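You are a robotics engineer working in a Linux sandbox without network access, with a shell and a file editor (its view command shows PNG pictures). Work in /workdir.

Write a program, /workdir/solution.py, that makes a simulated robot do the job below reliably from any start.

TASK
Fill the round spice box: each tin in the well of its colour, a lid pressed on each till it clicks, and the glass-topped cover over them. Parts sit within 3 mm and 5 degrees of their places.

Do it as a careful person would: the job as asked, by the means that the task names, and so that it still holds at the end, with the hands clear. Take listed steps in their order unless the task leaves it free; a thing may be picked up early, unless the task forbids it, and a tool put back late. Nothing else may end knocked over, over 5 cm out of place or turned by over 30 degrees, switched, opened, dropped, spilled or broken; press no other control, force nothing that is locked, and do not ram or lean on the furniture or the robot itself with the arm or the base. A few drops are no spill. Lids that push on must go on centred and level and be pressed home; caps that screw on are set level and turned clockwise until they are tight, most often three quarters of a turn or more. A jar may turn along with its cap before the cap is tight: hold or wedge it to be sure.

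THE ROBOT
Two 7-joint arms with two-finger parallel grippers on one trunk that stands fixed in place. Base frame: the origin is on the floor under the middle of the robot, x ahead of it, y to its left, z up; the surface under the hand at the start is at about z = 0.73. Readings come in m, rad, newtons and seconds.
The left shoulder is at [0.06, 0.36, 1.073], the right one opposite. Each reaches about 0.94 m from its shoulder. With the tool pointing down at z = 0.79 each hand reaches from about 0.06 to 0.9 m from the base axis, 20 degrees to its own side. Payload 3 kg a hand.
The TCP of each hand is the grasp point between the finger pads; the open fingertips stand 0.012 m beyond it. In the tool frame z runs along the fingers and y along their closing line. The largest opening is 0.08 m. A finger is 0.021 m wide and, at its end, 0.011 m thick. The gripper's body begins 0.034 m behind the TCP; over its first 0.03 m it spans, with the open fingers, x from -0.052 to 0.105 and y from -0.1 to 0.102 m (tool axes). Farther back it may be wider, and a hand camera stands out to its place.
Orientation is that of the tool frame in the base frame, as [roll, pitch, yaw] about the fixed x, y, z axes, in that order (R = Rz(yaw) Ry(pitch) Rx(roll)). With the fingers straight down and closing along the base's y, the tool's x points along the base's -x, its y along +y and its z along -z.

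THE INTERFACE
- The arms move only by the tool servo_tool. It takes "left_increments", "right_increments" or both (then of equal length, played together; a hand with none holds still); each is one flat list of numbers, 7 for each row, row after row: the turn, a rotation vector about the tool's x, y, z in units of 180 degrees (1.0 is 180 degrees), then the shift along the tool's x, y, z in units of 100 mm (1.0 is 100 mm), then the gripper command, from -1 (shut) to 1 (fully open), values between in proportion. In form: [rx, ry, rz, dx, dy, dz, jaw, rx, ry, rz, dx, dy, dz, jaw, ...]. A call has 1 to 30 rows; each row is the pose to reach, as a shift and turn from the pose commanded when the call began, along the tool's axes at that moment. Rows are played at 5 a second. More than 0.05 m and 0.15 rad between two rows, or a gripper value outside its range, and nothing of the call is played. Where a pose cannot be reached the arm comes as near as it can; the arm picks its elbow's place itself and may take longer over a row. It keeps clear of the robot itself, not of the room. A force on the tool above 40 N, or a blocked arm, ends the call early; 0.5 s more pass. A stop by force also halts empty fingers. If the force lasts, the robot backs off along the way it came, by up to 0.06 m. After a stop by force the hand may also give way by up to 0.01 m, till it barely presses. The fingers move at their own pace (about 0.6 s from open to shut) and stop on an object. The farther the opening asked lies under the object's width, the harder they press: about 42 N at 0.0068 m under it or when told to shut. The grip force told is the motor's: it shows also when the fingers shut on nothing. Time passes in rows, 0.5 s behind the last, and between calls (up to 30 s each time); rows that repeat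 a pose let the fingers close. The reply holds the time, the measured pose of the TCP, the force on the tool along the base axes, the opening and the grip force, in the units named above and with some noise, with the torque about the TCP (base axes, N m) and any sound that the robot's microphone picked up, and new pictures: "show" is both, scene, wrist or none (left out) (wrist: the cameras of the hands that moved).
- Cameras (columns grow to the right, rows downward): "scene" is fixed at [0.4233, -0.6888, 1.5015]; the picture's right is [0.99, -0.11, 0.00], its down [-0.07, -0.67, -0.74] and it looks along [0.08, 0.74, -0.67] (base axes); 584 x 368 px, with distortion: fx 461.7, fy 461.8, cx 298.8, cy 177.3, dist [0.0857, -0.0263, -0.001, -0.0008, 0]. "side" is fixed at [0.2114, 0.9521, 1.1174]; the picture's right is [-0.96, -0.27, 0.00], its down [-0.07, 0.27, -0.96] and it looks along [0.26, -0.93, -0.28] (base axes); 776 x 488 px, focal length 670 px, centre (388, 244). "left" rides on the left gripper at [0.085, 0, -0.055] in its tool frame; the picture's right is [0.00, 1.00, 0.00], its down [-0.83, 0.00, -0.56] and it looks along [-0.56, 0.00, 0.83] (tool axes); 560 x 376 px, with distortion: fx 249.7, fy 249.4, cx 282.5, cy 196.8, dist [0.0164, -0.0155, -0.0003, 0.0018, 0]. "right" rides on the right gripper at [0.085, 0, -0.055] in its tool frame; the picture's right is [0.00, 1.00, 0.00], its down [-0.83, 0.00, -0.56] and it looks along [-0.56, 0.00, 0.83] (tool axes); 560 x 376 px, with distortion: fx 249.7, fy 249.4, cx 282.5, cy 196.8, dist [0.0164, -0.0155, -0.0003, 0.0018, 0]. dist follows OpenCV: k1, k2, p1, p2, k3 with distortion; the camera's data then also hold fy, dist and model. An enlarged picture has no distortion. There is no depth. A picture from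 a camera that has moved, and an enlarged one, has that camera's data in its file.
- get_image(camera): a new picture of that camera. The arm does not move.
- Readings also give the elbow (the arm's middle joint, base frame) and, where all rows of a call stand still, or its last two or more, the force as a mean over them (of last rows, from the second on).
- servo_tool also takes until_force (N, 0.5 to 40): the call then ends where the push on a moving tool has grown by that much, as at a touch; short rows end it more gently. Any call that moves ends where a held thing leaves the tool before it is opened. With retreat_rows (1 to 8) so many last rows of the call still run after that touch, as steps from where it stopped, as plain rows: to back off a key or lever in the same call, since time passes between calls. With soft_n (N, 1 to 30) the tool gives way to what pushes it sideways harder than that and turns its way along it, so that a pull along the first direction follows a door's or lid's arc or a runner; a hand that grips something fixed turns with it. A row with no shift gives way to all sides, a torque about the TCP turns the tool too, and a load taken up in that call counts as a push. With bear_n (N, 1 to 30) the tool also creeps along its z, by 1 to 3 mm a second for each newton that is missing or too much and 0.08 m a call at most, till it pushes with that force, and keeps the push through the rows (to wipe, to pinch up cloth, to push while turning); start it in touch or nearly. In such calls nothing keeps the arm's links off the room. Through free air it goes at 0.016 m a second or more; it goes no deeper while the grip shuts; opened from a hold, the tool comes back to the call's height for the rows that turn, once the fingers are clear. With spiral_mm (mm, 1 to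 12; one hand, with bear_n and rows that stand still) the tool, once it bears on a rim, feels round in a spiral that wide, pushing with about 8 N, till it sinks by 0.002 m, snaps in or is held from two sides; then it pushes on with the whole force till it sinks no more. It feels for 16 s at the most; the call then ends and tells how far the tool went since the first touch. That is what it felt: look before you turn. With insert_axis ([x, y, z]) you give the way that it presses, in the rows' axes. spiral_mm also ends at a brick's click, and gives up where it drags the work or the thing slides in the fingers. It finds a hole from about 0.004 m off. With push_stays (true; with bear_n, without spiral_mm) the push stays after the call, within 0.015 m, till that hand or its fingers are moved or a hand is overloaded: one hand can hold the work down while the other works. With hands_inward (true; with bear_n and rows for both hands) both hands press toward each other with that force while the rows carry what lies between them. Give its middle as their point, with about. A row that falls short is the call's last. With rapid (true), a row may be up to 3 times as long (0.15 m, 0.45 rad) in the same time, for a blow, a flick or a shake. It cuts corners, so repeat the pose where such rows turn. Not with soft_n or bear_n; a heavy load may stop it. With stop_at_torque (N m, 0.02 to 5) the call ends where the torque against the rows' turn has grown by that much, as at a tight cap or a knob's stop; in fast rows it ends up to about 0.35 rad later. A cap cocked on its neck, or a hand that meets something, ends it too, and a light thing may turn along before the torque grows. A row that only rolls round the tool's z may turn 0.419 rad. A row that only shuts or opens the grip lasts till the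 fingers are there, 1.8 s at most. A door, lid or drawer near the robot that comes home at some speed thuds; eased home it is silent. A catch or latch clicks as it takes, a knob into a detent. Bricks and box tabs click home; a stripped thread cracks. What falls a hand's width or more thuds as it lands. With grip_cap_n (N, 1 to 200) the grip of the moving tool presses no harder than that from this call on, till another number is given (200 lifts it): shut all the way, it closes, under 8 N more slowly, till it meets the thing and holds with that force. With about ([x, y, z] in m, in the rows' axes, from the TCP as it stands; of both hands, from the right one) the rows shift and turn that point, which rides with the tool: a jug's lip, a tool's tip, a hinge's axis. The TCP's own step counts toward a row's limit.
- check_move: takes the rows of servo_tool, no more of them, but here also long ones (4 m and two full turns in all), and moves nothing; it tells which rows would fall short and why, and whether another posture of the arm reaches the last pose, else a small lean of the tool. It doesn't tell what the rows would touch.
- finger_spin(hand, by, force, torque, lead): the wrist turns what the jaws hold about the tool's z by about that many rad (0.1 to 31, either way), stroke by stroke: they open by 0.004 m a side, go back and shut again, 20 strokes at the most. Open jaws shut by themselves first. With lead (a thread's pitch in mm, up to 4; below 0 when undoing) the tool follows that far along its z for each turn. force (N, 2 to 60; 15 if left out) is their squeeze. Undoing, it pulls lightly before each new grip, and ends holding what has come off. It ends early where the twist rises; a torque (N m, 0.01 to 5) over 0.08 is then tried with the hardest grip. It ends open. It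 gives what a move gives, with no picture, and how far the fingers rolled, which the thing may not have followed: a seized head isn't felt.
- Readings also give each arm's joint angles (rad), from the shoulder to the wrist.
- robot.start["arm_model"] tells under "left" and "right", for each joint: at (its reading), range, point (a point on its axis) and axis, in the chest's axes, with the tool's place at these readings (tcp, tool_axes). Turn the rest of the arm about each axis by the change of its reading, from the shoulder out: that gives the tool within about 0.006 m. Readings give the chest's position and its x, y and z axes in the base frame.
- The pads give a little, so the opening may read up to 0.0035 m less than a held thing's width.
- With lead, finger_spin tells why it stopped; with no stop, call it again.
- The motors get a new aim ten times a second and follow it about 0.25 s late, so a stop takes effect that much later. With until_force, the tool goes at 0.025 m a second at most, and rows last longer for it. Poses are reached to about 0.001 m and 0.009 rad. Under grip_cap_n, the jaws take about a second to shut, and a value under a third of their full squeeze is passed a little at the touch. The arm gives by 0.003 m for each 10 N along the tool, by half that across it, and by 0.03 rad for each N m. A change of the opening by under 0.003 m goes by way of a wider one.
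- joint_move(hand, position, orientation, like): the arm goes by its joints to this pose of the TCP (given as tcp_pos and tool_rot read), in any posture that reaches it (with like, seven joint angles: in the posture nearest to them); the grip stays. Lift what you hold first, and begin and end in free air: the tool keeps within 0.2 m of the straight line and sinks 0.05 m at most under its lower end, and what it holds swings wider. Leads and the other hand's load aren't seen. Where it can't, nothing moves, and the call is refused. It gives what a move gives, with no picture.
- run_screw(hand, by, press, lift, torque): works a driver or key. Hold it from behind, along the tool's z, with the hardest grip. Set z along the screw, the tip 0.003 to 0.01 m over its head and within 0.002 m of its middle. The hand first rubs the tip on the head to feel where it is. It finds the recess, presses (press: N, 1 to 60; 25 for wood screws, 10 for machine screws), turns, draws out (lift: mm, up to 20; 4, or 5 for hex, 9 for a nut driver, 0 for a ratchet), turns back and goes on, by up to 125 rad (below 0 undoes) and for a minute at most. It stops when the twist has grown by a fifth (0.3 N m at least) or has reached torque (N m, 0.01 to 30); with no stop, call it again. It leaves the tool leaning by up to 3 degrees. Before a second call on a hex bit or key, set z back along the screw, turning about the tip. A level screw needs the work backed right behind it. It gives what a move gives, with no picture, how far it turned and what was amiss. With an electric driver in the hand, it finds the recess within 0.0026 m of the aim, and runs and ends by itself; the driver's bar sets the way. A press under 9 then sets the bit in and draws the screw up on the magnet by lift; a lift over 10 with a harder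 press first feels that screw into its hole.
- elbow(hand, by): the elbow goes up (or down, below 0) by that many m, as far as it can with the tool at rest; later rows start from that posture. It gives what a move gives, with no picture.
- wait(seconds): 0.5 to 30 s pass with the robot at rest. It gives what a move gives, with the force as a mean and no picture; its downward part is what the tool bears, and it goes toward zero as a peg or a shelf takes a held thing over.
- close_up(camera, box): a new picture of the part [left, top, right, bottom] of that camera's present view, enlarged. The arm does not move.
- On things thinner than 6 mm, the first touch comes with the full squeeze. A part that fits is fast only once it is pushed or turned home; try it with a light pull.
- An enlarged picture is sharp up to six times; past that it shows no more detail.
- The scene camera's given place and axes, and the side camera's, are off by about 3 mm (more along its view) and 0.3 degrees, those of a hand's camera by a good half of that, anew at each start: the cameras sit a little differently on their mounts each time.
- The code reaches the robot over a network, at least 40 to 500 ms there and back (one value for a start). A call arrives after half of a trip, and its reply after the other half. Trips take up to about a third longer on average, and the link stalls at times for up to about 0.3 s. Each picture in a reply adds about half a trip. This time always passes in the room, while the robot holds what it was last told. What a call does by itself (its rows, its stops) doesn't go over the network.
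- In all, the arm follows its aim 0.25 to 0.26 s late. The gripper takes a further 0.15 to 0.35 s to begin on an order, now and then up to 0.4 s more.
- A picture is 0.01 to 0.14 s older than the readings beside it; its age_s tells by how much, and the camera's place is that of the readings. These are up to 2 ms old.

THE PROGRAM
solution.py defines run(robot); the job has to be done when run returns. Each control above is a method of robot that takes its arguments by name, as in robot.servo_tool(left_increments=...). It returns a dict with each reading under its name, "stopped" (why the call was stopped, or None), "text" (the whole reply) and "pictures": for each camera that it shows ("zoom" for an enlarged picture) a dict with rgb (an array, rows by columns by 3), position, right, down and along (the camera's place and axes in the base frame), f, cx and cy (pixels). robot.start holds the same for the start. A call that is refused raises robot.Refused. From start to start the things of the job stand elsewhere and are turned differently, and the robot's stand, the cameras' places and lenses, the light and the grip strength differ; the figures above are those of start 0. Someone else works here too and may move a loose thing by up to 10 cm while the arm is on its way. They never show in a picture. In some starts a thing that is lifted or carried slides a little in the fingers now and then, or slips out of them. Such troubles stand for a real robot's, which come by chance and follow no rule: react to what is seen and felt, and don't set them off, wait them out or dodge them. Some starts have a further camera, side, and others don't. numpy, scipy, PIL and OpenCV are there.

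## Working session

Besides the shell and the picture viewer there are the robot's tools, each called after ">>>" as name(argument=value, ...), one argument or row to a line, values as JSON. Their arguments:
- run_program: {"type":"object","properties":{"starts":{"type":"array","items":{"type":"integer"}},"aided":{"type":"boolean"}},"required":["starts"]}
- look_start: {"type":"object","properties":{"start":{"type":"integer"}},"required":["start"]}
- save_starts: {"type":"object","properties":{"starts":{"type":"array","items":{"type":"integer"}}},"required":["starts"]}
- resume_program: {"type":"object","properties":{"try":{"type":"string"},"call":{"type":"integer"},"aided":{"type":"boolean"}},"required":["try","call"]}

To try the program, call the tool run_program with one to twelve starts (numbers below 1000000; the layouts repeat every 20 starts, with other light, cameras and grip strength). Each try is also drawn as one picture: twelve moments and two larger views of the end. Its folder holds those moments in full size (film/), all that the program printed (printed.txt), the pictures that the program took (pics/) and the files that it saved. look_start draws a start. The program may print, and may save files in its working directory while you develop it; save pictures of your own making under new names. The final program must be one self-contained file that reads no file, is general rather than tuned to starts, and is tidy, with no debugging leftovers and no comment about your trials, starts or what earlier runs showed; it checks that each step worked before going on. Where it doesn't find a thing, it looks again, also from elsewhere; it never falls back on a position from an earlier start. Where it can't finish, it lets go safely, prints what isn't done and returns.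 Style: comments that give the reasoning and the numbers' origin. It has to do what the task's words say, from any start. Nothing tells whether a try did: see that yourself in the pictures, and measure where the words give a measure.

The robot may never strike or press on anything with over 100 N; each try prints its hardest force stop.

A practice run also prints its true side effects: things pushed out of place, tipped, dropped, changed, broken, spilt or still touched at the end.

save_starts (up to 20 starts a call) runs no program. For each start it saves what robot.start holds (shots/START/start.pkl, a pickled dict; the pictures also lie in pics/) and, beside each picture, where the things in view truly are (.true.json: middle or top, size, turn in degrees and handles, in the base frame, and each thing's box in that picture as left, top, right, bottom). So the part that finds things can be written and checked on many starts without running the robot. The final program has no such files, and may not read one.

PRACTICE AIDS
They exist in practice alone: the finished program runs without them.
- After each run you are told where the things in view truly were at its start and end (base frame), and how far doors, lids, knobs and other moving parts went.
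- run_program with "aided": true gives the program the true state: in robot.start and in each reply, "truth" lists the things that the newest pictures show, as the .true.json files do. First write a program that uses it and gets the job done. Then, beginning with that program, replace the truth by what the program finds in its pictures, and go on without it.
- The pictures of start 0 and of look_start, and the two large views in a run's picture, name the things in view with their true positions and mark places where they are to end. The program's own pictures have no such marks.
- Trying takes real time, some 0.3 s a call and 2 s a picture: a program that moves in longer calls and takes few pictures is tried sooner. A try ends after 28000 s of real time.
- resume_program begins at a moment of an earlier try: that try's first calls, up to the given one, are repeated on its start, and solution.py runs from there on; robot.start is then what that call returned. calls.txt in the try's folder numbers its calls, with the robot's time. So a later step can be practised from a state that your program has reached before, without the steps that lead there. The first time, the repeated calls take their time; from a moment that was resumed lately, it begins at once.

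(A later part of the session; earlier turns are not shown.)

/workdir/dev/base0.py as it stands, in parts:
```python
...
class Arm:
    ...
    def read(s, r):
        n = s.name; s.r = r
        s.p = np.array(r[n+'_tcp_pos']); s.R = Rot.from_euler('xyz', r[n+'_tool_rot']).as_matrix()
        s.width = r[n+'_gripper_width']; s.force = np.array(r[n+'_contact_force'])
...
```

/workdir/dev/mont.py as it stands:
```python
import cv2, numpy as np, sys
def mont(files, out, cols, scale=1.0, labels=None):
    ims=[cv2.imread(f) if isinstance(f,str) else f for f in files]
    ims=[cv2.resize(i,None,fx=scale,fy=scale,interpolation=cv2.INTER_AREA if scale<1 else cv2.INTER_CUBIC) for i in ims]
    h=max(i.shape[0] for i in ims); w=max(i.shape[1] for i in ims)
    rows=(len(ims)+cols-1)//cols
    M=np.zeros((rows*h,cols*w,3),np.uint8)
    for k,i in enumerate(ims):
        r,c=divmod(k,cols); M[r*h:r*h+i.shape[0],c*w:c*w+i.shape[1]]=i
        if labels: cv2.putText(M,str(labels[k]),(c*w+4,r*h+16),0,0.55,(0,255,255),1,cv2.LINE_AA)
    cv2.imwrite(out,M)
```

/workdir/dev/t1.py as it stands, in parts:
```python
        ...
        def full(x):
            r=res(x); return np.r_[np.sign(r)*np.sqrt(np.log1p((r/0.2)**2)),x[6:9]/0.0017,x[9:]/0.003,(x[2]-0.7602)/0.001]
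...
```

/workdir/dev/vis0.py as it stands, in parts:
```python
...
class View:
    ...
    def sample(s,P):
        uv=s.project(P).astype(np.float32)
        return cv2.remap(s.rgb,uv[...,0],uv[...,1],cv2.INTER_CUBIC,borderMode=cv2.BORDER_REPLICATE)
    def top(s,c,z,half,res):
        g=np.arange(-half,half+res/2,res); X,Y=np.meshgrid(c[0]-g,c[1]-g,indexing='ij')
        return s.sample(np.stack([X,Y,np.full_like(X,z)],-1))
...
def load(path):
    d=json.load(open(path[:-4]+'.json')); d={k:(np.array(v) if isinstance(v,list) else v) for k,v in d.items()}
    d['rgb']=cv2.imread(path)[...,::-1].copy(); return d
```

View /workdir/dev/m0.png

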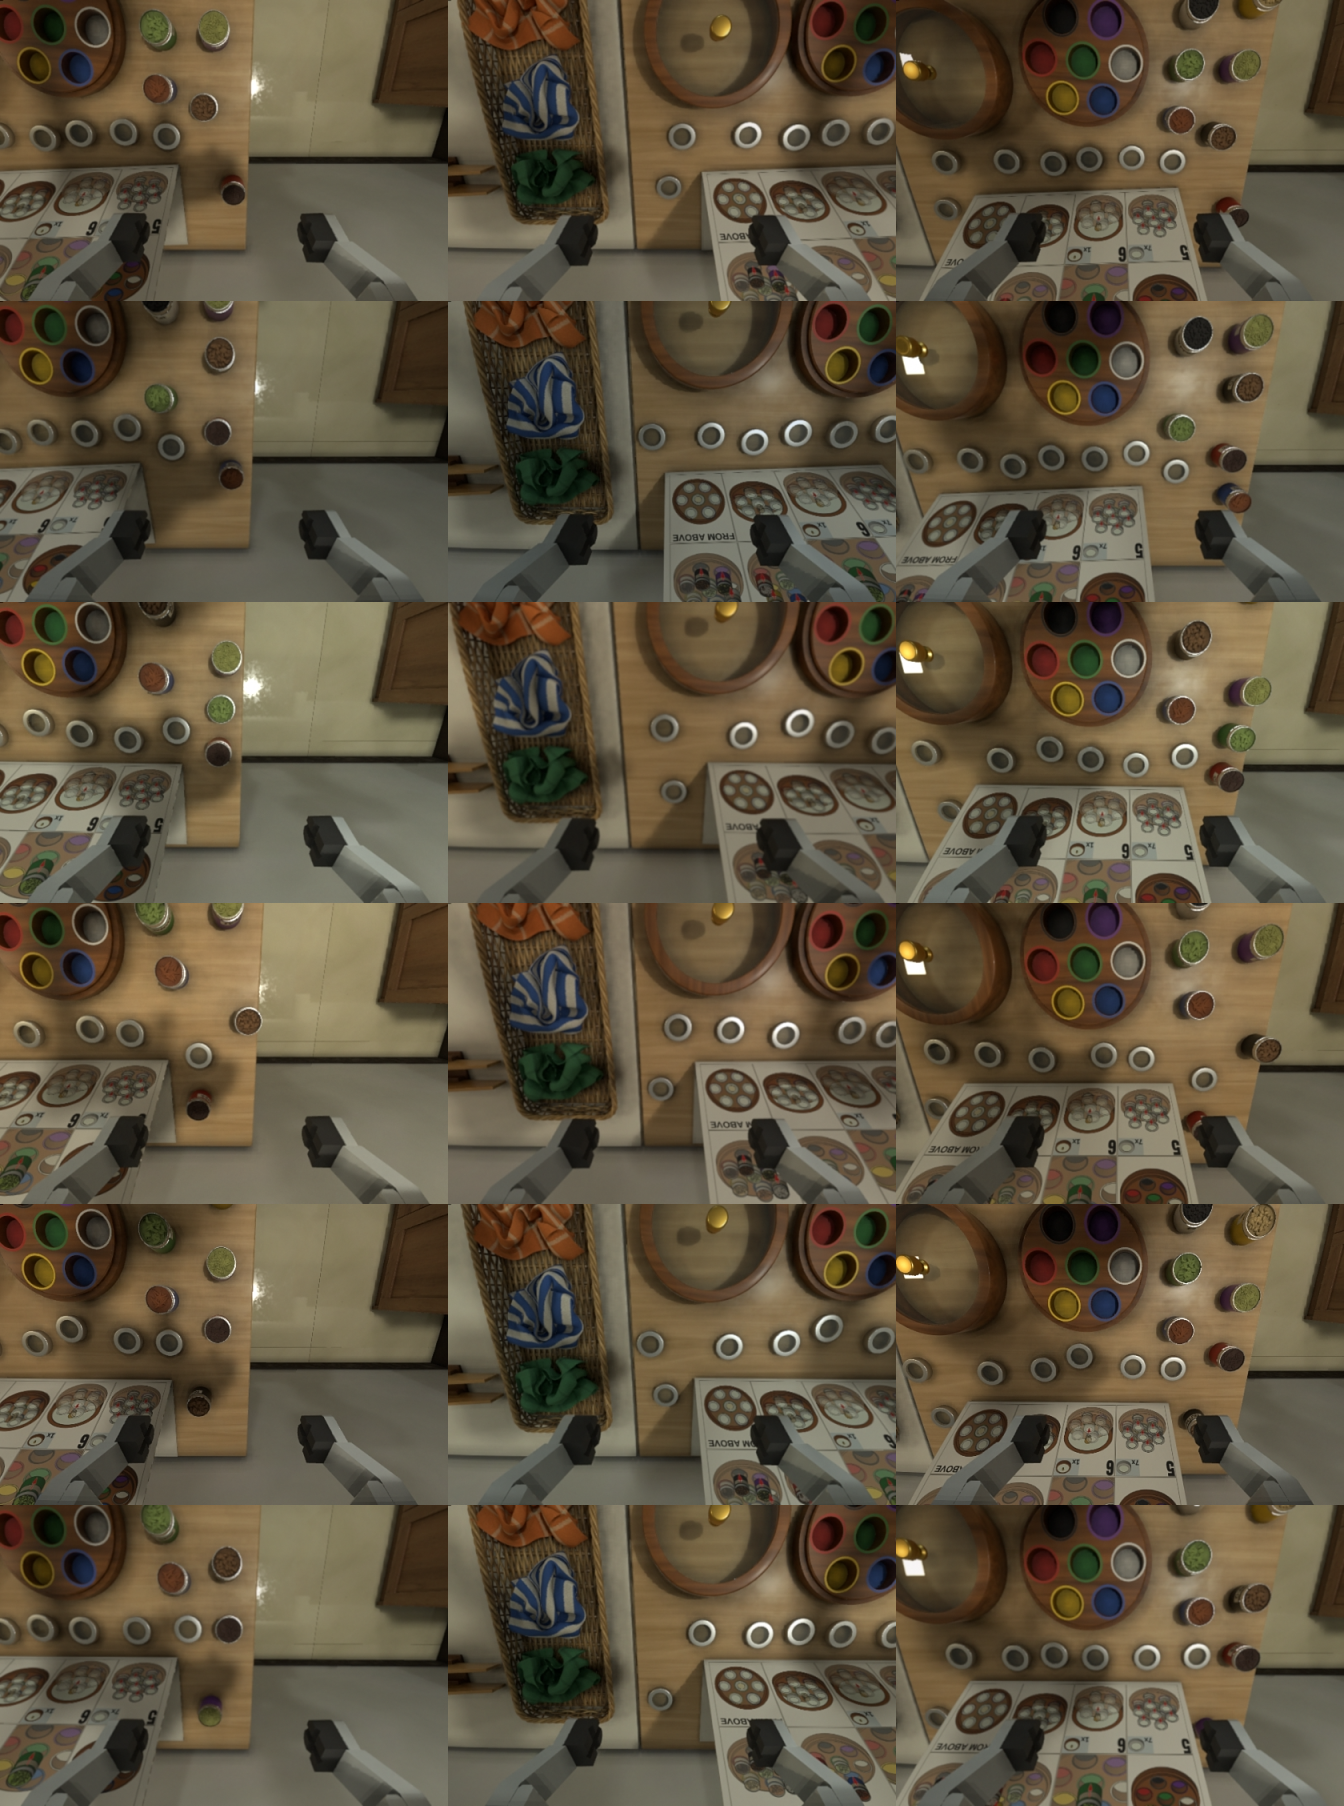

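```bash
cd /workdir; cat > dev/t2.py <<'E'
import sys,glob; sys.path.insert(0,'/workdir/dev')
from vis0 import *
from mont import mont
def ray(v,u):
    p=cv2.undistortPoints(np.array([[u]],float)+0.5,v.K,v.dist)[0,0]; d=v.R@np.r_[p,1]; return d/np.linalg.norm(d)
def onz(v,u,z): d=ray(v,u); return v.p+d*(z-v.p[2])/d[2]
def tri(*a):
    A=0;b=0
    for v,u in a:
        d=ray(v,u); M=np.eye(3)-np.outer(d,d); A=A+M; b=b+M@v.p
    return np.linalg.solve(A,b)
S=View(load('/workdir/runs/002_start0/pics/001_zoom.png')); H=View(load('/workdir/runs/002_start0/pics/004_zoom.png')); C=View(load('/workdir/shots/0/pics/000_scene.png'))
print('foot L',onz(S,(337,468),0.732),onz(H,(487,20),0.732),'foot R',onz(S,(584,290),0.732),onz(H,(60,19),0.732),onz(C,(406,275),0.732))
print('plate back',onz(S,(102,440),0.732),onz(C,(500,270),0.732))
print('top L',tri((S,(101,68)),(C,(436,52))))
d=ray(C,(521,174)); print('top R',C.p+d*(-0.145-C.p[1])/d[1])
print('table far',onz(C,(537,340),0.73),'near',onz(C,(204,362),0.73),onz(C,(214,126),0.73))
ims=[]
for s in (40,28,32,39):
    log,T=pickle.load(open(glob.glob(f'/workdir/runs/00[78]_start{s}/log.pkl')[0],'rb'))
    B=np.array(T[0]['centre'])
    V=[View(l[4]) for l in log if l[0]=='s2']
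    a,b=[v.top(B+[0.15,-0.05,0],0.73,0.5,0.002) for v in V]
    im=np.concatenate([a[:,:250],b[:,250:]],1)[70:400]
    im=np.uint8(np.clip(im*1.4,0,255))[...,::-1].copy()
    for k in range(0,500,50): im[:,k]=im[:,k]//2; 
    for k in range(30,330,50): im[k]=im[k]//2
    ims.append(im); print(s,B,'row 30 is x=',B[0]+0.45,'col 0 is y=',B[1]+0.45)
mont(ims,'/workdir/dev/m0.png',2,1.3)
E
python3 dev/t2.py
```

```text
foot L [0.69427522 0.25788498 0.732     ] [0.69333966 0.25988493 0.732     ] foot R [ 0.68426721 -0.14160246  0.732     ] [ 0.69230945 -0.16407754  0.732     ] [ 0.69607288 -0.15974444  0.732     ]
plate back [0.87780788 0.26264061 0.732     ] [ 0.88497957 -0.1656978   0.732     ]
top L [0.84127294 0.25585692 0.99312456]
top R [ 0.8577881  -0.145       0.97413033]
table far [ 0.88485688 -0.31301985  0.73      ] near [ 0.30379023 -0.29484375  0.73      ] [0.30029896 0.39128529 0.73      ]
40 [0.453 0.077 0.745] row 30 is x= 0.903 col 0 is y= 0.527
28 [ 0.56  -0.054  0.745] row 30 is x= 1.01 col 0 is y= 0.396
32 [0.574 0.063 0.745] row 30 is x= 1.024 col 0 is y= 0.513
39 [ 0.441 -0.076  0.745] row 30 is x= 0.891 col 0 is y= 0.374
```

View /workdir/dev/m0.png

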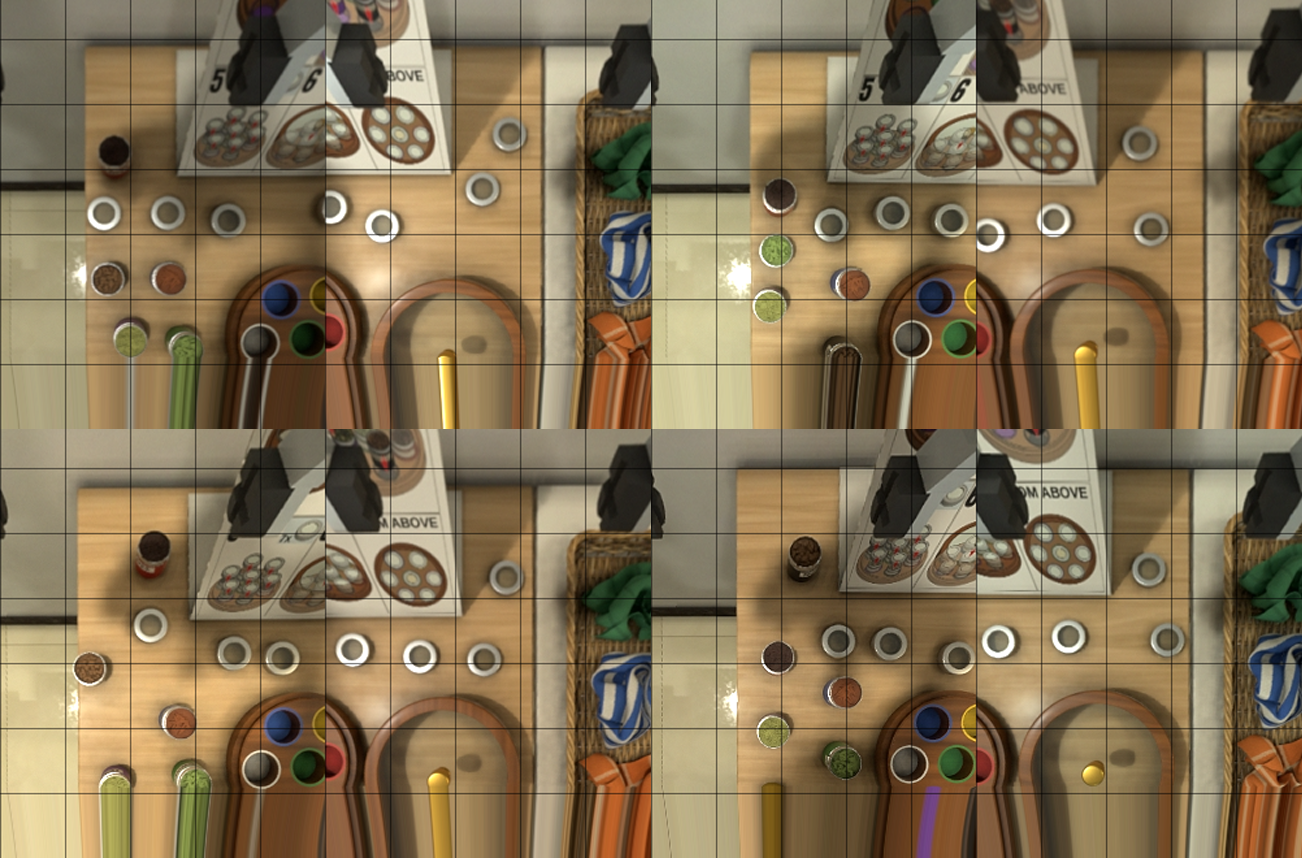

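```bash
cd /workdir
cat > dev/t3.py <<'E'
import sys,glob; sys.path.insert(0,'/workdir/dev')
from vis0 import *
from mont import mont
M=np.array([0,0,0,0,0,0.])
log=pickle.load(open('/workdir/runs/005_start0/log.pkl','rb'))
log2=pickle.load(open('/workdir/runs/006_start0/log.pkl','rb'))
ims=[]
def polar(v,c,r0,r1):
    a=np.linspace(0,2*np.pi,360,endpoint=False); d=np.c_[np.cos(a),np.sin(a),0*a]
    t=np.arange(r0,r1,0.00005)
    im=v.sample(np.array(c)+d[None]*t[:,None,None]); im=np.uint8(np.clip(im*1.6,0,255))[...,::-1].copy()
    for k in range(0,len(t),20): im[k,::30]=(0,0,255); im[k,:8]=(0,255,0)
    return im
for i,c,r in ((0,[0.4431,0.2512,0.774],0.016),(1,[0.4431,0.2512,0.774],0.016),(10,[0.6234,0.1802,0.742],0.014),(11,[0.6234,0.1802,0.742],0.014)):
    ims.append(polar(View(log[i][4]),c,r,r+0.014))
ims.append(polar(View(log2[8][4]),[0.429,-0.168,0.78],0.08,0.094))
ims.append(polar(View(log2[8][4]),[0.429,-0.168,0.78],0.096,0.110))
ims.append(polar(View(log2[9][4]),[0.429,-0.168,0.806],0.006,0.020))
ims.append(polar(View(log[8][4]),[0.4531,0.0778,0.76],0.018,0.032))
mont(ims,'/workdir/dev/m0.png',4)
E
python3 dev/t3.py
```

```text
(no output)
```

View /workdir/dev/m0.png

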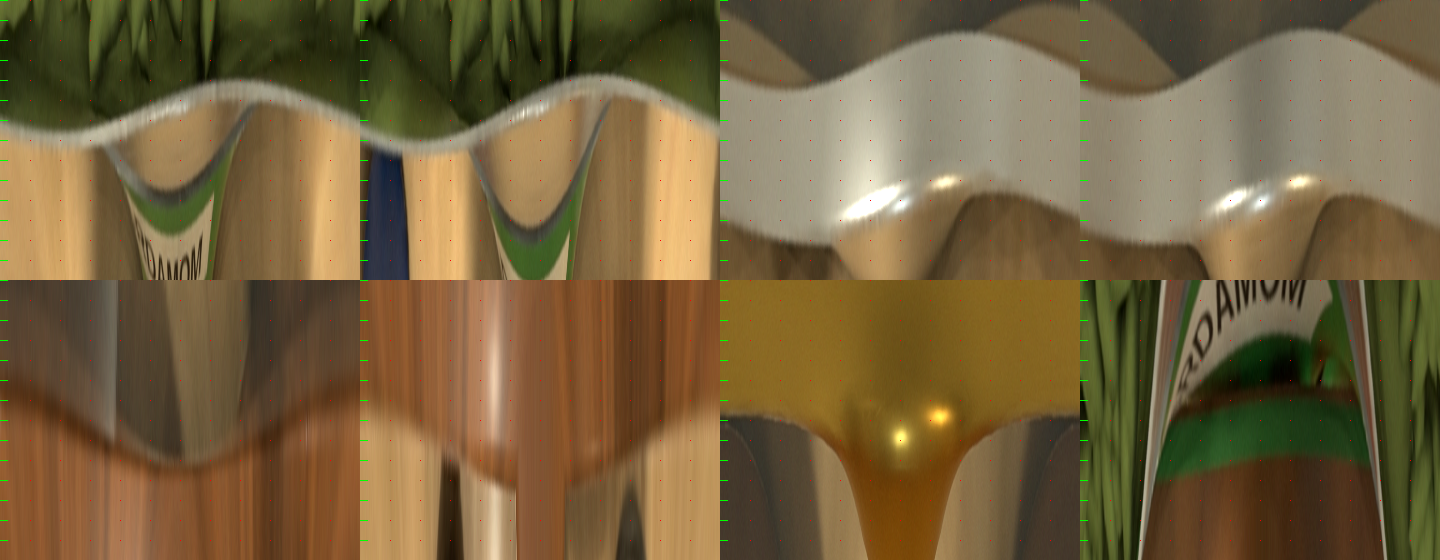

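```bash
cd /workdir; cat > dev/p0_head.py <<'E'
"""Fill the round spice box: tins into their wells, a lid on each, the cover on top.

The hand cameras do all the seeing. A survey from above maps the parts and the
instruction card; the painted rings of the block then serve to calibrate both
cameras. Each part is measured again just before it is gripped, and once more in
the fingers, together with its place, just before it is set down. Whenever a look
or a touch disagrees with the map, the table is surveyed anew.

Lengths are in metres, angles in radians, and "height" is above the table top.
"""
import itertools
from dataclasses import dataclass, field

import cv2
import numpy as np
from scipy import ndimage
from scipy.optimize import least_squares, linear_sum_assignment
from scipy.spatial.transform import Rotation

# Sizes of the parts, measured in calibrated hand-camera pictures and by touch.
TABLE_Z = 0.73            # as given; the calibration refines it
BLOCK_R, BLOCK_H = 0.106, 0.030
STEP_H = 0.022            # the shoulder of the block on which the cover rests
WELL_PITCH, WELL_FLOOR = 0.0683, 0.012
RING_R = 0.0275           # outer edge of the painted ring round a well
TIN_R, TIN_H = 0.023, 0.044
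RIM_R = 0.0216            # middle of the tin's 1 mm wide steel rim
LID_R, LID_H = 0.0255, 0.012
WINDOW_R, LID_TOP_R = 0.017, 0.0248     # edges of the lid's flat steel ring
TIN_SEATED_H = WELL_FLOOR + TIN_H
LID_SEATED_H = 0.060
COVER_R, COVER_H, GLASS_R = 0.106, 0.046, 0.090
KNOB_R, KNOB_H = 0.014, 0.076
CARD_WIDTH, CARD_H, CARD_LEAN = 0.42, 0.265, np.radians(30)
WALL_BEHIND_CARD = 0.19   # from the card's foot to the table's far edge

UP = np.array([0.0, 0.0, 1.0])
# The hand camera in the tool frame: its place, and its right, down, along axes.
CAMERA_AT = np.array([0.085, 0.0, -0.055])
CAMERA_AXES = np.array([[0, 1, 0], [-0.8277, 0, -0.5612], [-0.5612, 0, 0.8277]]).T


def unit_circle(n):
    angle = np.arange(n) * 2 * np.pi / n
    return np.column_stack([np.cos(angle), np.sin(angle), np.zeros(n)])


def turn(axis, angle):
    return Rotation.from_euler(axis, angle).as_matrix()


def at_height(point, z):
    return np.array([point[0], point[1], z])


def apart(a, b):
    """Distance as seen from above."""
    return float(np.hypot(a[0] - b[0], a[1] - b[1]))


def corners(low, high):
    return np.array(list(itertools.product(*zip(low, high))))


def finger_boxes(opening):
    """Both fingers in the tool frame: a slim tip, and a thicker part above it."""
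    y = opening / 2
    return [((-0.0105, side * y, z0), (0.0105, side * (y + thick), z1))
            for side in (-1, 1)
            for z0, z1, thick in ((-0.009, 0.012, 0.012), (-0.036, -0.009, 0.026))]

E
cat > dev/p1_vision.py <<'E'

# ------------------------------------------------------------------ pictures

class View:
    """A hand-camera picture with its geometry.

    mount is the correction to the camera's given pose: a shift and a rotation
    vector in the camera's own axes.
    """

    def __init__(self, picture, mount, opening):
        self.rgb = picture["rgb"].astype(np.float32)
        self.focal = np.array([picture["f"], picture.get("fy", picture["f"])])
        self.centre = np.array([picture["cx"], picture["cy"]]) - 0.5
        self.dist = picture.get("dist", np.zeros(5))
        self.given_at = np.array(picture["position"])
        self.given_axes = Rotation.from_matrix(np.column_stack(
            [picture["right"], picture["down"], picture["along"]])).as_matrix()
        self.set_mount(mount)
        self.clear = np.zeros(self.rgb.shape[:2], np.uint8)
        self.clear[3:-3, 3:-3] = 1
        # The fingers are masked out, with 1.5 mm to spare for the mount's error.
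        for low, high in finger_boxes(opening):
            box = corners(np.minimum(low, high) - 0.0015, np.maximum(low, high) + 0.0015)
            self.hide(self.given_at + (box - CAMERA_AT) @ CAMERA_AXES @ self.given_axes.T)

    def set_mount(self, mount):
        self.at = self.given_at + self.given_axes @ mount[:3]
        self.axes = self.given_axes @ Rotation.from_rotvec(mount[3:]).as_matrix()

    def project(self, points):
        q = (points - self.at) @ self.axes
        depth = np.maximum(q[..., 2], 1e-3)
        x, y = q[..., 0] / depth, q[..., 1] / depth
        k1, k2, p1, p2, k3 = self.dist
        r2 = np.minimum(x * x + y * y, 3.0)     # the lens model only holds in view
        gain = 1 + r2 * (k1 + r2 * (k2 + r2 * k3))
        bent = np.stack([x * gain + 2 * p1 * x * y + p2 * (r2 + 2 * x * x),
                         y * gain + p1 * (r2 + 2 * y * y) + 2 * p2 * x * y], axis=-1)
        return bent * self.focal + self.centre

    def hide(self, points):
        """Mask what lies behind the convex body with these corners."""
        points = points[(points - self.at) @ self.axes[:, 2] > 0.005]
        if len(points) > 2:
            pixels = np.clip(self.project(points), -2e4, 2e4).astype(np.int32)
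            cv2.fillConvexPoly(self.clear, cv2.convexHull(pixels), 0)

    @staticmethod
    def lookup(image, pixels, mode=cv2.INTER_LINEAR):
        grid = pixels.astype(np.float32).reshape(-1, pixels.shape[-2], 2)
        values = cv2.remap(image, grid, None, mode)
        return values.reshape(pixels.shape[:-1] + image.shape[2:])

    def colours(self, points):
        return self.lookup(self.rgb, self.project(points))

    def sees(self, points):
        return self.lookup(self.clear, self.project(points), cv2.INTER_NEAREST) > 0


class Plan:
    """A grid on the table, onto which pictures are laid flat at a chosen height.

    A level rim of known size is a circle of known size there, in every view.
    """

    def __init__(self, low, high, cell):
        self.cell = cell
        self.xy = np.stack(np.meshgrid(np.arange(low[0], high[0], cell),
                                       np.arange(low[1], high[1], cell), indexing="ij"), axis=-1)

    def flatten(self, view, z):
        """The picture's log colours on the grid, and where they are valid."""
        pixels = view.project(np.dstack([self.xy, np.full(self.xy.shape[:2], z)]))
        valid = cv2.erode(view.lookup(view.clear, pixels, cv2.INTER_NEAREST), np.ones((5, 5)))
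        # Logarithms make an edge in shadow count as much as one in the light.
        return np.log(view.lookup(view.rgb, pixels) + 12), valid.astype(np.float32)

    def round_sum(self, radius, layers, order):
        """For every cell, the mean over the circle round it of a field's radial part.

        order 0 is a plain value, 1 a vector and 2 a direction in doubled angles.
        """
        n = int(radius / self.cell) + 2
        i, j = np.mgrid[-n:n + 1, -n:n + 1]
        ring = np.maximum(0, 1 - abs(np.hypot(i, j) - radius / self.cell))
        angle = order * np.arctan2(j, i)
        return sum(cv2.filter2D(layer, -1, np.float32(ring * wave / ring.sum()),
                                borderType=cv2.BORDER_CONSTANT)
                   for layer, wave in zip(layers, (np.cos(angle), np.sin(angle))))

    def rim_score(self, view, z, rims):
        """How well the rims fit round each cell (1 at best), and the share in view."""
        image, valid = self.flatten(view, z)
        image = cv2.GaussianBlur(image, (0, 0), 0.7)
        di, dj = np.gradient(image, axis=(0, 1))
        score = share = 0
        for radius, kind in rims:
            # Each field is scaled to length one where it is well above the grain
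            # (2 to 3 % a cell), so that one bright glint can't pass for a rim.
            if kind == "edge":
                a, b = (di * di - dj * dj).sum(2), 2 * (di * dj).sum(2)
                length, order = (di * di + dj * dj).sum(2) + 0.05 ** 2, 2
            elif kind == "line":
                dii, dij = np.gradient(di[..., 2])
                djj = np.gradient(dj[..., 2], axis=1)
                a, b = (djj - dii) * (dii + djj < 0), -2 * dij * (dii + djj < 0)
                length, order = np.sqrt(a * a + b * b + 0.02 ** 2), 2
            else:
                sign = 1 if kind == "rise" else -1
                a, b = sign * di[..., 2], sign * dj[..., 2]
                length, order = np.sqrt(a * a + b * b + 0.03 ** 2), 1
            score += self.round_sum(radius, [a * valid / length, b * valid / length], order)
            share += self.round_sum(radius, [valid], 0)
        return score / len(rims), share / len(rims)

    def joint_score(self, views, z, rims):
        """The mean score over the views; only a rim at this height fits in all of them."""
        score = share = 0
        for view in views:
            s, n = self.rim_score(view, z, rims)
            score, share = score + s, share + n
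        return score / np.maximum(share, min(1.5, 0.8 * len(views)))

    def peaks(self, score, least):
        top = (score == ndimage.maximum_filter(score, int(0.03 / self.cell))) & (score > least)
        order = np.argsort(-score[top])
        return list(zip(score[top][order], self.xy[top][order]))

    def value(self, score, points):
        index = np.moveaxis((points[..., :2] - self.xy[0, 0]) / self.cell, -1, 0)
        return ndimage.map_coordinates(score, index, order=1)


# How each part's top shows. Steel is the only bright thing in the blue channel:
# going outward, blue makes a thin "line", or it "rise"s or "fall"s. An "edge" is a
# step in any colour.
RIMS = {"tin": [(RIM_R, "line")],
        "lid": [(WINDOW_R, "rise"), (LID_TOP_R, "fall")],
        "well": [(RING_R, "edge")],
        "cover": [(GLASS_R, "edge"), (COVER_R - 0.001, "edge")]}
E
cat > dev/data.py <<'E'
import sys,glob,pickle,numpy as np,cv2,time
sys.path.insert(0,'/workdir/dev')
from mont import mont
def loadsrc(*parts):
    import types
    m=types.ModuleType('sol'); sys.modules['sol']=m
    src=''.join(open(f'/workdir/dev/{p}.py').read() for p in parts); open('/tmp/sol_cat.py','w').write(src)
    exec(compile(src,'/tmp/sol_cat.py','exec'),m.__dict__); return m
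def survey(s):
    log,T=pickle.load(open(glob.glob(f'/workdir/runs/00[78]_start{s}/log.pkl')[0],'rb'))
    return log,T
E
cat > dev/t4.py <<'E'
from data import *
S=loadsrc('p0_head','p1_vision')
for s in range(21,41):
    log,T=survey(s); t0=time.time()
    V=[S.View(l[4],np.zeros(6),0.08) for l in log if l[0][0]=='s']
    P=S.Plan((0.2,-0.52),(1.0,0.48),0.0015)
    out=f'{s} '
    for kind,h,key in (('tin',0.044,' tin'),('lid',0.012,'window'),('cover',0.046,'cover')):
        sc=P.joint_score(V,0.73+h,S.RIMS[kind]); pk=P.peaks(sc,0.1)
        tr=np.array([t['centre'][:2] for t in T if key in t['name']])
        good=[(v,np.linalg.norm(tr-p,axis=1).min()) for v,p in pk if np.linalg.norm(tr-p,axis=1).min()<0.008]
        bad=[(v,p) for v,p in pk if np.linalg.norm(tr-p,axis=1).min()>=0.008] or [(0,np.zeros(2))]
        out+=f'| {kind} {len(good)} min {min(good)[0]:.2f} err {max(g[1] for g in good)*1000:.1f} false {bad[0][0]:.2f} '
    print(out,round(time.time()-t0,1))
    if s==28: mont([np.uint8(v.rgb[...,::-1]*(0.5+0.5*v.clear[...,None])) for v in V[:2]],'/workdir/dev/m0.png',2)
E
cd dev; python3 t4.py
```

```text
21 | tin 7 min 0.60 err 2.7 false 0.37 | lid 7 min 0.80 err 3.5 false 0.38 | cover 1 min 0.70 err 1.1 false 0.36  7.9
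22 | tin 7 min 0.71 err 3.6 false 0.37 | lid 7 min 0.80 err 2.2 false 0.35 | cover 1 min 0.68 err 1.8 false 0.40  8.5
23 | tin 7 min 0.77 err 1.5 false 0.36 | lid 7 min 0.82 err 2.9 false 0.39 | cover 1 min 0.67 err 1.0 false 0.38  8.6
24 | tin 7 min 0.54 err 2.7 false 0.35 | lid 7 min 0.90 err 2.1 false 0.48 | cover 1 min 0.68 err 1.5 false 0.37  8.0
25 | tin 7 min 0.50 err 3.6 false 0.39 | lid 7 min 0.53 err 3.0 false 0.38 | cover 1 min 0.67 err 1.0 false 0.32  7.8
26 | tin 7 min 0.58 err 3.9 false 0.34 | lid 7 min 0.89 err 4.3 false 0.46 | cover 1 min 0.65 err 2.5 false 0.38  7.8
27 | tin 7 min 0.54 err 2.2 false 0.33 | lid 7 min 0.94 err 3.5 false 0.45 | cover 1 min 0.68 err 2.5 false 0.38  7.8
28 | tin 7 min 0.48 err 2.2 false 0.35 | lid 7 min 0.87 err 3.5 false 0.34 | cover 1 min 0.59 err 1.0 false 0.40  8.1
29 | tin 7 min 0.64 err 2.1 false 0.30 | lid 7 min 0.87 err 2.8 false 0.41 | cover 1 min 0.66 err 1.5 false 0.38  8.0
30 | tin 7 min 0.57 err 3.2 false 0.33 | lid 7 min 0.70 err 1.1 false 0.47 | cover 1 min 0.67 err 2.5 false 0.34  8.0
31 | tin 7 min 0.47 err 2.0 false 0.37 | lid 7 min 0.82 err 4.3 false 0.32 | cover 1 min 0.66 err 1.6 false 0.40  7.8
32 | tin 7 min 0.53 err 1.6 false 0.35 | lid 7 min 0.84 err 3.2 false 0.35 | cover 1 min 0.64 err 4.9 false 0.36  8.0
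33 | tin 7 min 0.59 err 3.5 false 0.35 | lid 7 min 0.77 err 3.2 false 0.33 | cover 1 min 0.65 err 2.1 false 0.41  8.0
34 | tin 7 min 0.39 err 3.6 false 0.33 | lid 7 min 0.83 err 2.1 false 0.44 | cover 1 min 0.58 err 1.8 false 0.40  7.9
35 | tin 7 min 0.34 err 1.8 false 0.37 | lid 7 min 0.71 err 3.0 false 0.35 | cover 1 min 0.55 err 1.4 false 0.41  8.4
36 | tin 7 min 0.53 err 1.4 false 0.32 | lid 7 min 0.91 err 2.7 false 0.44 | cover 1 min 0.68 err 1.1 false 0.36  10.2
37 | tin 7 min 0.61 err 5.2 false 0.39 | lid 7 min 0.85 err 2.5 false 0.34 | cover 1 min 0.61 err 0.5 false 0.43  12.4
38 | tin 7 min 0.52 err 4.3 false 0.37 | lid 7 min 0.91 err 2.8 false 0.36 | cover 1 min 0.65 err 2.5 false 0.37  12.4
39 | tin 7 min 0.50 err 2.5 false 0.33 | lid 7 min 0.80 err 3.9 false 0.33 | cover 1 min 0.67 err 0.5 false 0.38  12.2
40 | tin 7 min 0.63 err 3.4 false 0.39 | lid 7 min 0.75 err 1.5 false 0.36 | cover 1 min 0.66 err 1.1 false 0.38  12.1
```

View /workdir/dev/m0.png

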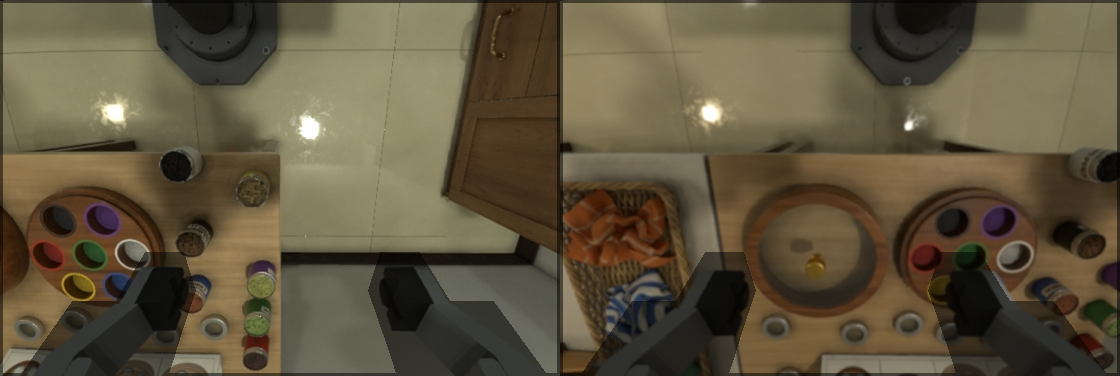

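```bash
cd /workdir; cat >> dev/p1_vision.py <<'E'


# ------------------------------------------------------------ exact measuring

def robust_fit(residuals, guess, spread, noise):
    """Least squares that shrugs off outliers; spread is how well each guess is known."""
    def cost(x):
        r = residuals(guess + x * spread) / noise
        return np.concatenate([np.sign(r) * np.sqrt(np.log1p(r * r)), x])
    return guess + least_squares(cost, np.zeros(len(guess)), max_nfev=40).x * spread


def rim_response(view, points, outward, kind, offsets, blur):
    """The strength of a rim of this kind at these offsets outward from the points."""
    image = np.log(view.colours(points[:, None] + outward[:, None] * offsets[:, None]) + 12)
    step = offsets[1] - offsets[0]
    sigma, order = blur / step, 2 if kind == "line" else 1
    slope = ndimage.gaussian_filter1d(image - image[:, :1], sigma, axis=1, order=order,
                                      mode="nearest") * sigma ** order
    if kind == "edge":
        return np.linalg.norm(slope, axis=2)
    return slope[..., 2] if kind == "rise" else -slope[..., 2]


def fit_rims(view, model, guess, spread, bands=(0.0014, 0.0008, 0.0006)):
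    """Fit circles to the picture's edges. model(x) gives (centre, axes, radius, kind) for each.

    Returns x, the share of the rims in view that fits, and the rims' share in view.
    """
    circle, offsets = unit_circle(72), np.arange(-30, 31) * 1e-4
    x, spread = np.array(guess, float), np.array(spread, float)

    def rim_points(x):
        return np.vstack([centre + radius * circle @ axes.T for centre, axes, radius, _ in model(x)])

    for band in bands:
        planes, found, seen = [], [], []
        for centre, axes, radius, kind in model(x):
            outward = circle @ axes.T
            points = centre + radius * outward
            response = rim_response(view, points, outward, kind, offsets, 0.0004)
            best = np.argmax(response * (abs(offsets) <= band), axis=1).clip(1, len(offsets) - 2)
            before, peak, after = (response[np.arange(len(best)), best + k] for k in (-1, 0, 1))
            # A parabola through the peak places the edge between two samples.
            between = 0.5 * (before - after) / np.minimum(before - 2 * peak + after, -1e-9)
            edge = points + outward * (offsets[best] + between.clip(-1, 1) * 1e-4)[:, None]
            # The true rim touches the plane through the camera and the edge's tangent.
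            normal = np.cross(edge - view.at, np.cross(axes[:, 2], outward))
            planes.append(normal / np.linalg.norm(normal, axis=1, keepdims=True))
            seen.append(view.sees(points))
            found.append(seen[-1] & (peak > 0.012) & (peak >= before) & (peak >= after))
        planes, found, seen = np.vstack(planes), np.concatenate(found), np.concatenate(seen)
        if found.sum() < 12:
            return x, 0.0, seen.mean()

        def misses(x):
            return ((rim_points(x) - view.at) * planes).sum(1)[found]
        x = robust_fit(misses, x, spread, 0.00015)
    return x, (abs(misses(x)) < 0.00025).sum() / seen.sum(), seen.mean()


def level_rims(kind, centre):
    return [(centre, np.eye(3), radius, edge) for radius, edge in RIMS[kind]]


def measure(view, kind, near, reach):
    """The middle of a level top of this kind within reach of near, or None."""
    border = reach + RIMS[kind][-1][0] + 0.005
    plan = Plan(near[:2] - border, near[:2] + border, 0.0008)
    score = plan.joint_score([view], near[2], RIMS[kind])
    score[np.linalg.norm(plan.xy - near[:2], axis=2) > reach] = 0
    for _, xy in plan.peaks(score, 0.3)[:1]:
        xy, fits, seen = fit_rims(view, lambda x: level_rims(kind, at_height(x, near[2])),
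                                  xy, [0.002, 0.002])
        if fits > 0.5 and seen > 0.4:
            return at_height(xy, near[2])
    return None


def well_places(pose):
    """The middles of the seven wells from above, for the block's pose (x, y, yaw)."""
    ring = WELL_PITCH * unit_circle(6) @ turn("z", pose[2]).T
    return np.vstack([np.zeros(2), ring[:, :2]]) + pose[:2]


def best_pattern(plan, score):
    """The pose (x, y, yaw) at which the pattern of wells collects the most score."""
    best = (-np.inf, None)
    for yaw in np.radians(np.arange(0, 60, 1.0)):
        total = sum(cv2.warpAffine(score, np.float32([[1, 0, -dj], [0, 1, -di]]), score.shape[::-1])
                    for di, dj in well_places(np.array([0, 0, yaw])) / plan.cell) / 7
        cell = np.unravel_index(total.argmax(), total.shape)
        if total[cell] > best[0]:
            best = (total[cell], np.append(plan.xy[cell], yaw))
    return best


def ring_sightings(view, pose, z):
    """Where this view shows the seven painted rings: rays in the camera's axes."""
    plan = Plan(pose[:2] - 0.115, pose[:2] + 0.115, 0.0008)
    _, seen_pose = best_pattern(plan, plan.joint_score([view], z, RIMS["well"]))
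    seen_pose[2] = pose[2] + (seen_pose[2] - pose[2] + np.pi / 6) % (np.pi / 3) - np.pi / 6
    sightings = []
    for k, place in enumerate(well_places(seen_pose)):
        xy, fits, seen = fit_rims(view, lambda x: level_rims("well", at_height(x, z)),
                                  place, [0.002, 0.002])
        if fits > 0.5 and seen > 0.7:
            ray = (at_height(xy, z) - view.at) @ view.axes
            sightings.append((view, k, ray / np.linalg.norm(ray)))
    return sightings


def solve_mount(sightings, pose, table_z):
    """The mount correction and table height with which all sightings of the rings agree.

    Returns these, the block's pose, and the typical miss that is left.
    """
    def misses(x):
        wells = np.column_stack([well_places(x[6:9]), np.full(7, x[9] + BLOCK_H)])
        out = []
        for view, k, ray in sightings:
            view.set_mount(x[:6])
            out.append(np.cross((wells[k] - view.at) @ view.axes, ray))
        return np.concatenate(out)
    # A hand camera is off by about 2 mm and 0.2 degrees, says the robot's data.
    spread = np.array([0.002] * 3 + [0.0035] * 3 + [0.01, 0.01, 0.1, 0.002])
    x = np.concatenate([np.zeros(6), pose, [table_z]])
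    for noise in (0.001, 0.0001):
        x = robust_fit(misses, x, spread, noise)
    return x[:6], x[9], x[6:9], np.median(abs(misses(x)))
E
cat > dev/t5.py <<'E'
from data import *
S=loadsrc('p0_head','p1_vision')
out={}
for s in range(21,41):
    log,T=survey(s); t0=time.time()
    V=[S.View(l[4],np.zeros(6),0.08) for l in log if l[0]=='s1']
    P=S.Plan((0.2,-0.3),(0.75,0.3),0.0015)
    sc,pose=S.best_pattern(P,P.joint_score(V,0.76,S.RIMS['well']))
    B=np.array(T[0]['centre']); line=f'{s} sc {sc:.2f} {((pose[:2]-B[:2])*1000).round(1)}'
    for h in ('left','right'):
        V=[S.View(l[4],np.zeros(6),0.08) for l in log if l[0]=='calib' and l[1]==h]
        si=sum([S.ring_sightings(v,pose,0.76) for v in V],[])
        m,z,p,miss=S.solve_mount(si,pose,0.73); out[s,h]=(m,z,p,si)
        line+=f' | n{len(si)} {(m[:3]*1000).round(1)} {np.degrees(m[3:]).round(2)} z{(z-0.73)*1000:.2f} d{((p[:2]-B[:2])*1000).round(1)} miss {miss*1000:.3f}'
    print(line)
pickle.dump({k:v[:3] for k,v in out.items()},open('mounts.pkl','wb'))
E
cd dev; python3 t5.py
```

```text
21 sc 0.83 [-1.   0.5] | n3 [0.3 1.7 0.7] [-0.05  0.01  0.  ] z-0.19 d[-0.3 -0.2] miss 0.002 | n12 [ 1.2  0.3 -0.1] [ 0.02 -0.09  0.07] z-0.75 d[-0.2  0.8] miss 0.013
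22 sc 0.82 [ 1. -1.] | n2 [ 1.  -0.4  0.1] [0.01 0.04 0.  ] z0.49 d[-1.6 -1. ] miss 0.000 | n19 [ 0.4 -1.4 -0.9] [-0.03  0.11 -0.04] z-0.17 d[0.5 0.1] miss 0.023
23 sc 0.83 [ 1.  -0.5] | n2 [-0.1  0.1 -0. ] [-0. -0.  0.] z-0.06 d[-0.1 -1. ] miss 0.000 | n13 [-1.9 -0.3 -1.7] [-0.06  0.2   0.01] z-0.36 d[-0.7 -0.5] miss 0.029
24 sc 0.85 [0.5 0.5] | n2 [0.5 1.4 0.1] [-0.06  0.02  0.  ] z-0.28 d[-0.3 -0.1] miss 0.000 | n21 [ 0.5 -0.  -0.2] [-0.02 -0.16  0.12] z0.35 d[-1.  -0.7] miss 0.029
25 sc 0.75 [-0.5 -1. ] | n20 [-0.8 -1.1  0.2] [-0.15  0.01 -0.02] z-0.38 d[-0.5  1.1] miss 0.019 | n1 [ 0.  -0.1  0. ] [0. 0. 0.] z0.04 d[ 0.1 -0.1] miss 0.000Traceback (most recent call last):
  File "/workdir/dev/t5.py", line 13, in <module>
    m,z,p,miss=S.solve_mount(si,pose,0.73); out[s,h]=(m,z,p,si)
               ~~~~~~~~~~~~~^^^^^^^^^^^^^^
  File "/tmp/sol_cat.py", line 342, in solve_mount
    x = robust_fit(misses, x, spread, noise)
  File "/tmp/sol_cat.py", line 223, in robust_fit
    return guess + least_squares(cost, np.zeros(len(guess)), max_nfev=40).x * spread
                   ~~~~~~~~~~~~~^^^^^^^^^^^^^^^^^^^^^^^^^^^^^^^^^^^^^^^^^
    return func(*args, **kwargs)
    vector_fun = VectorFunction(
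        fun_wrapped,
    ...<6 lines>...
        workers=workers
    )
    self._update_fun()
    ~~~~~~~~~~~~~~~~^^
    self.f = self.fun_wrapped(xp_copy(self.x))
             ~~~~~~~~~~~~~~~~^^^^^^^^^^^^^^^^^
    return np.atleast_1d(self.fun(x))
                         ~~~~~~~~^^^
    return self.f(x, *self.args, **self.kwargs)
           ~~~~~~^^^^^^^^^^^^^^^^^^^^^^^^^^^^^^
  File "/tmp/sol_cat.py", line 221, in cost
    r = residuals(guess + x * spread) / noise
        ~~~~~~~~~^^^^^^^^^^^^^^^^^^^^
  File "/tmp/sol_cat.py", line 337, in misses
    return np.concatenate(out)
           ~~~~~~~~~~~~~~^^^^^
ValueError: need at least one array to concatenate
```

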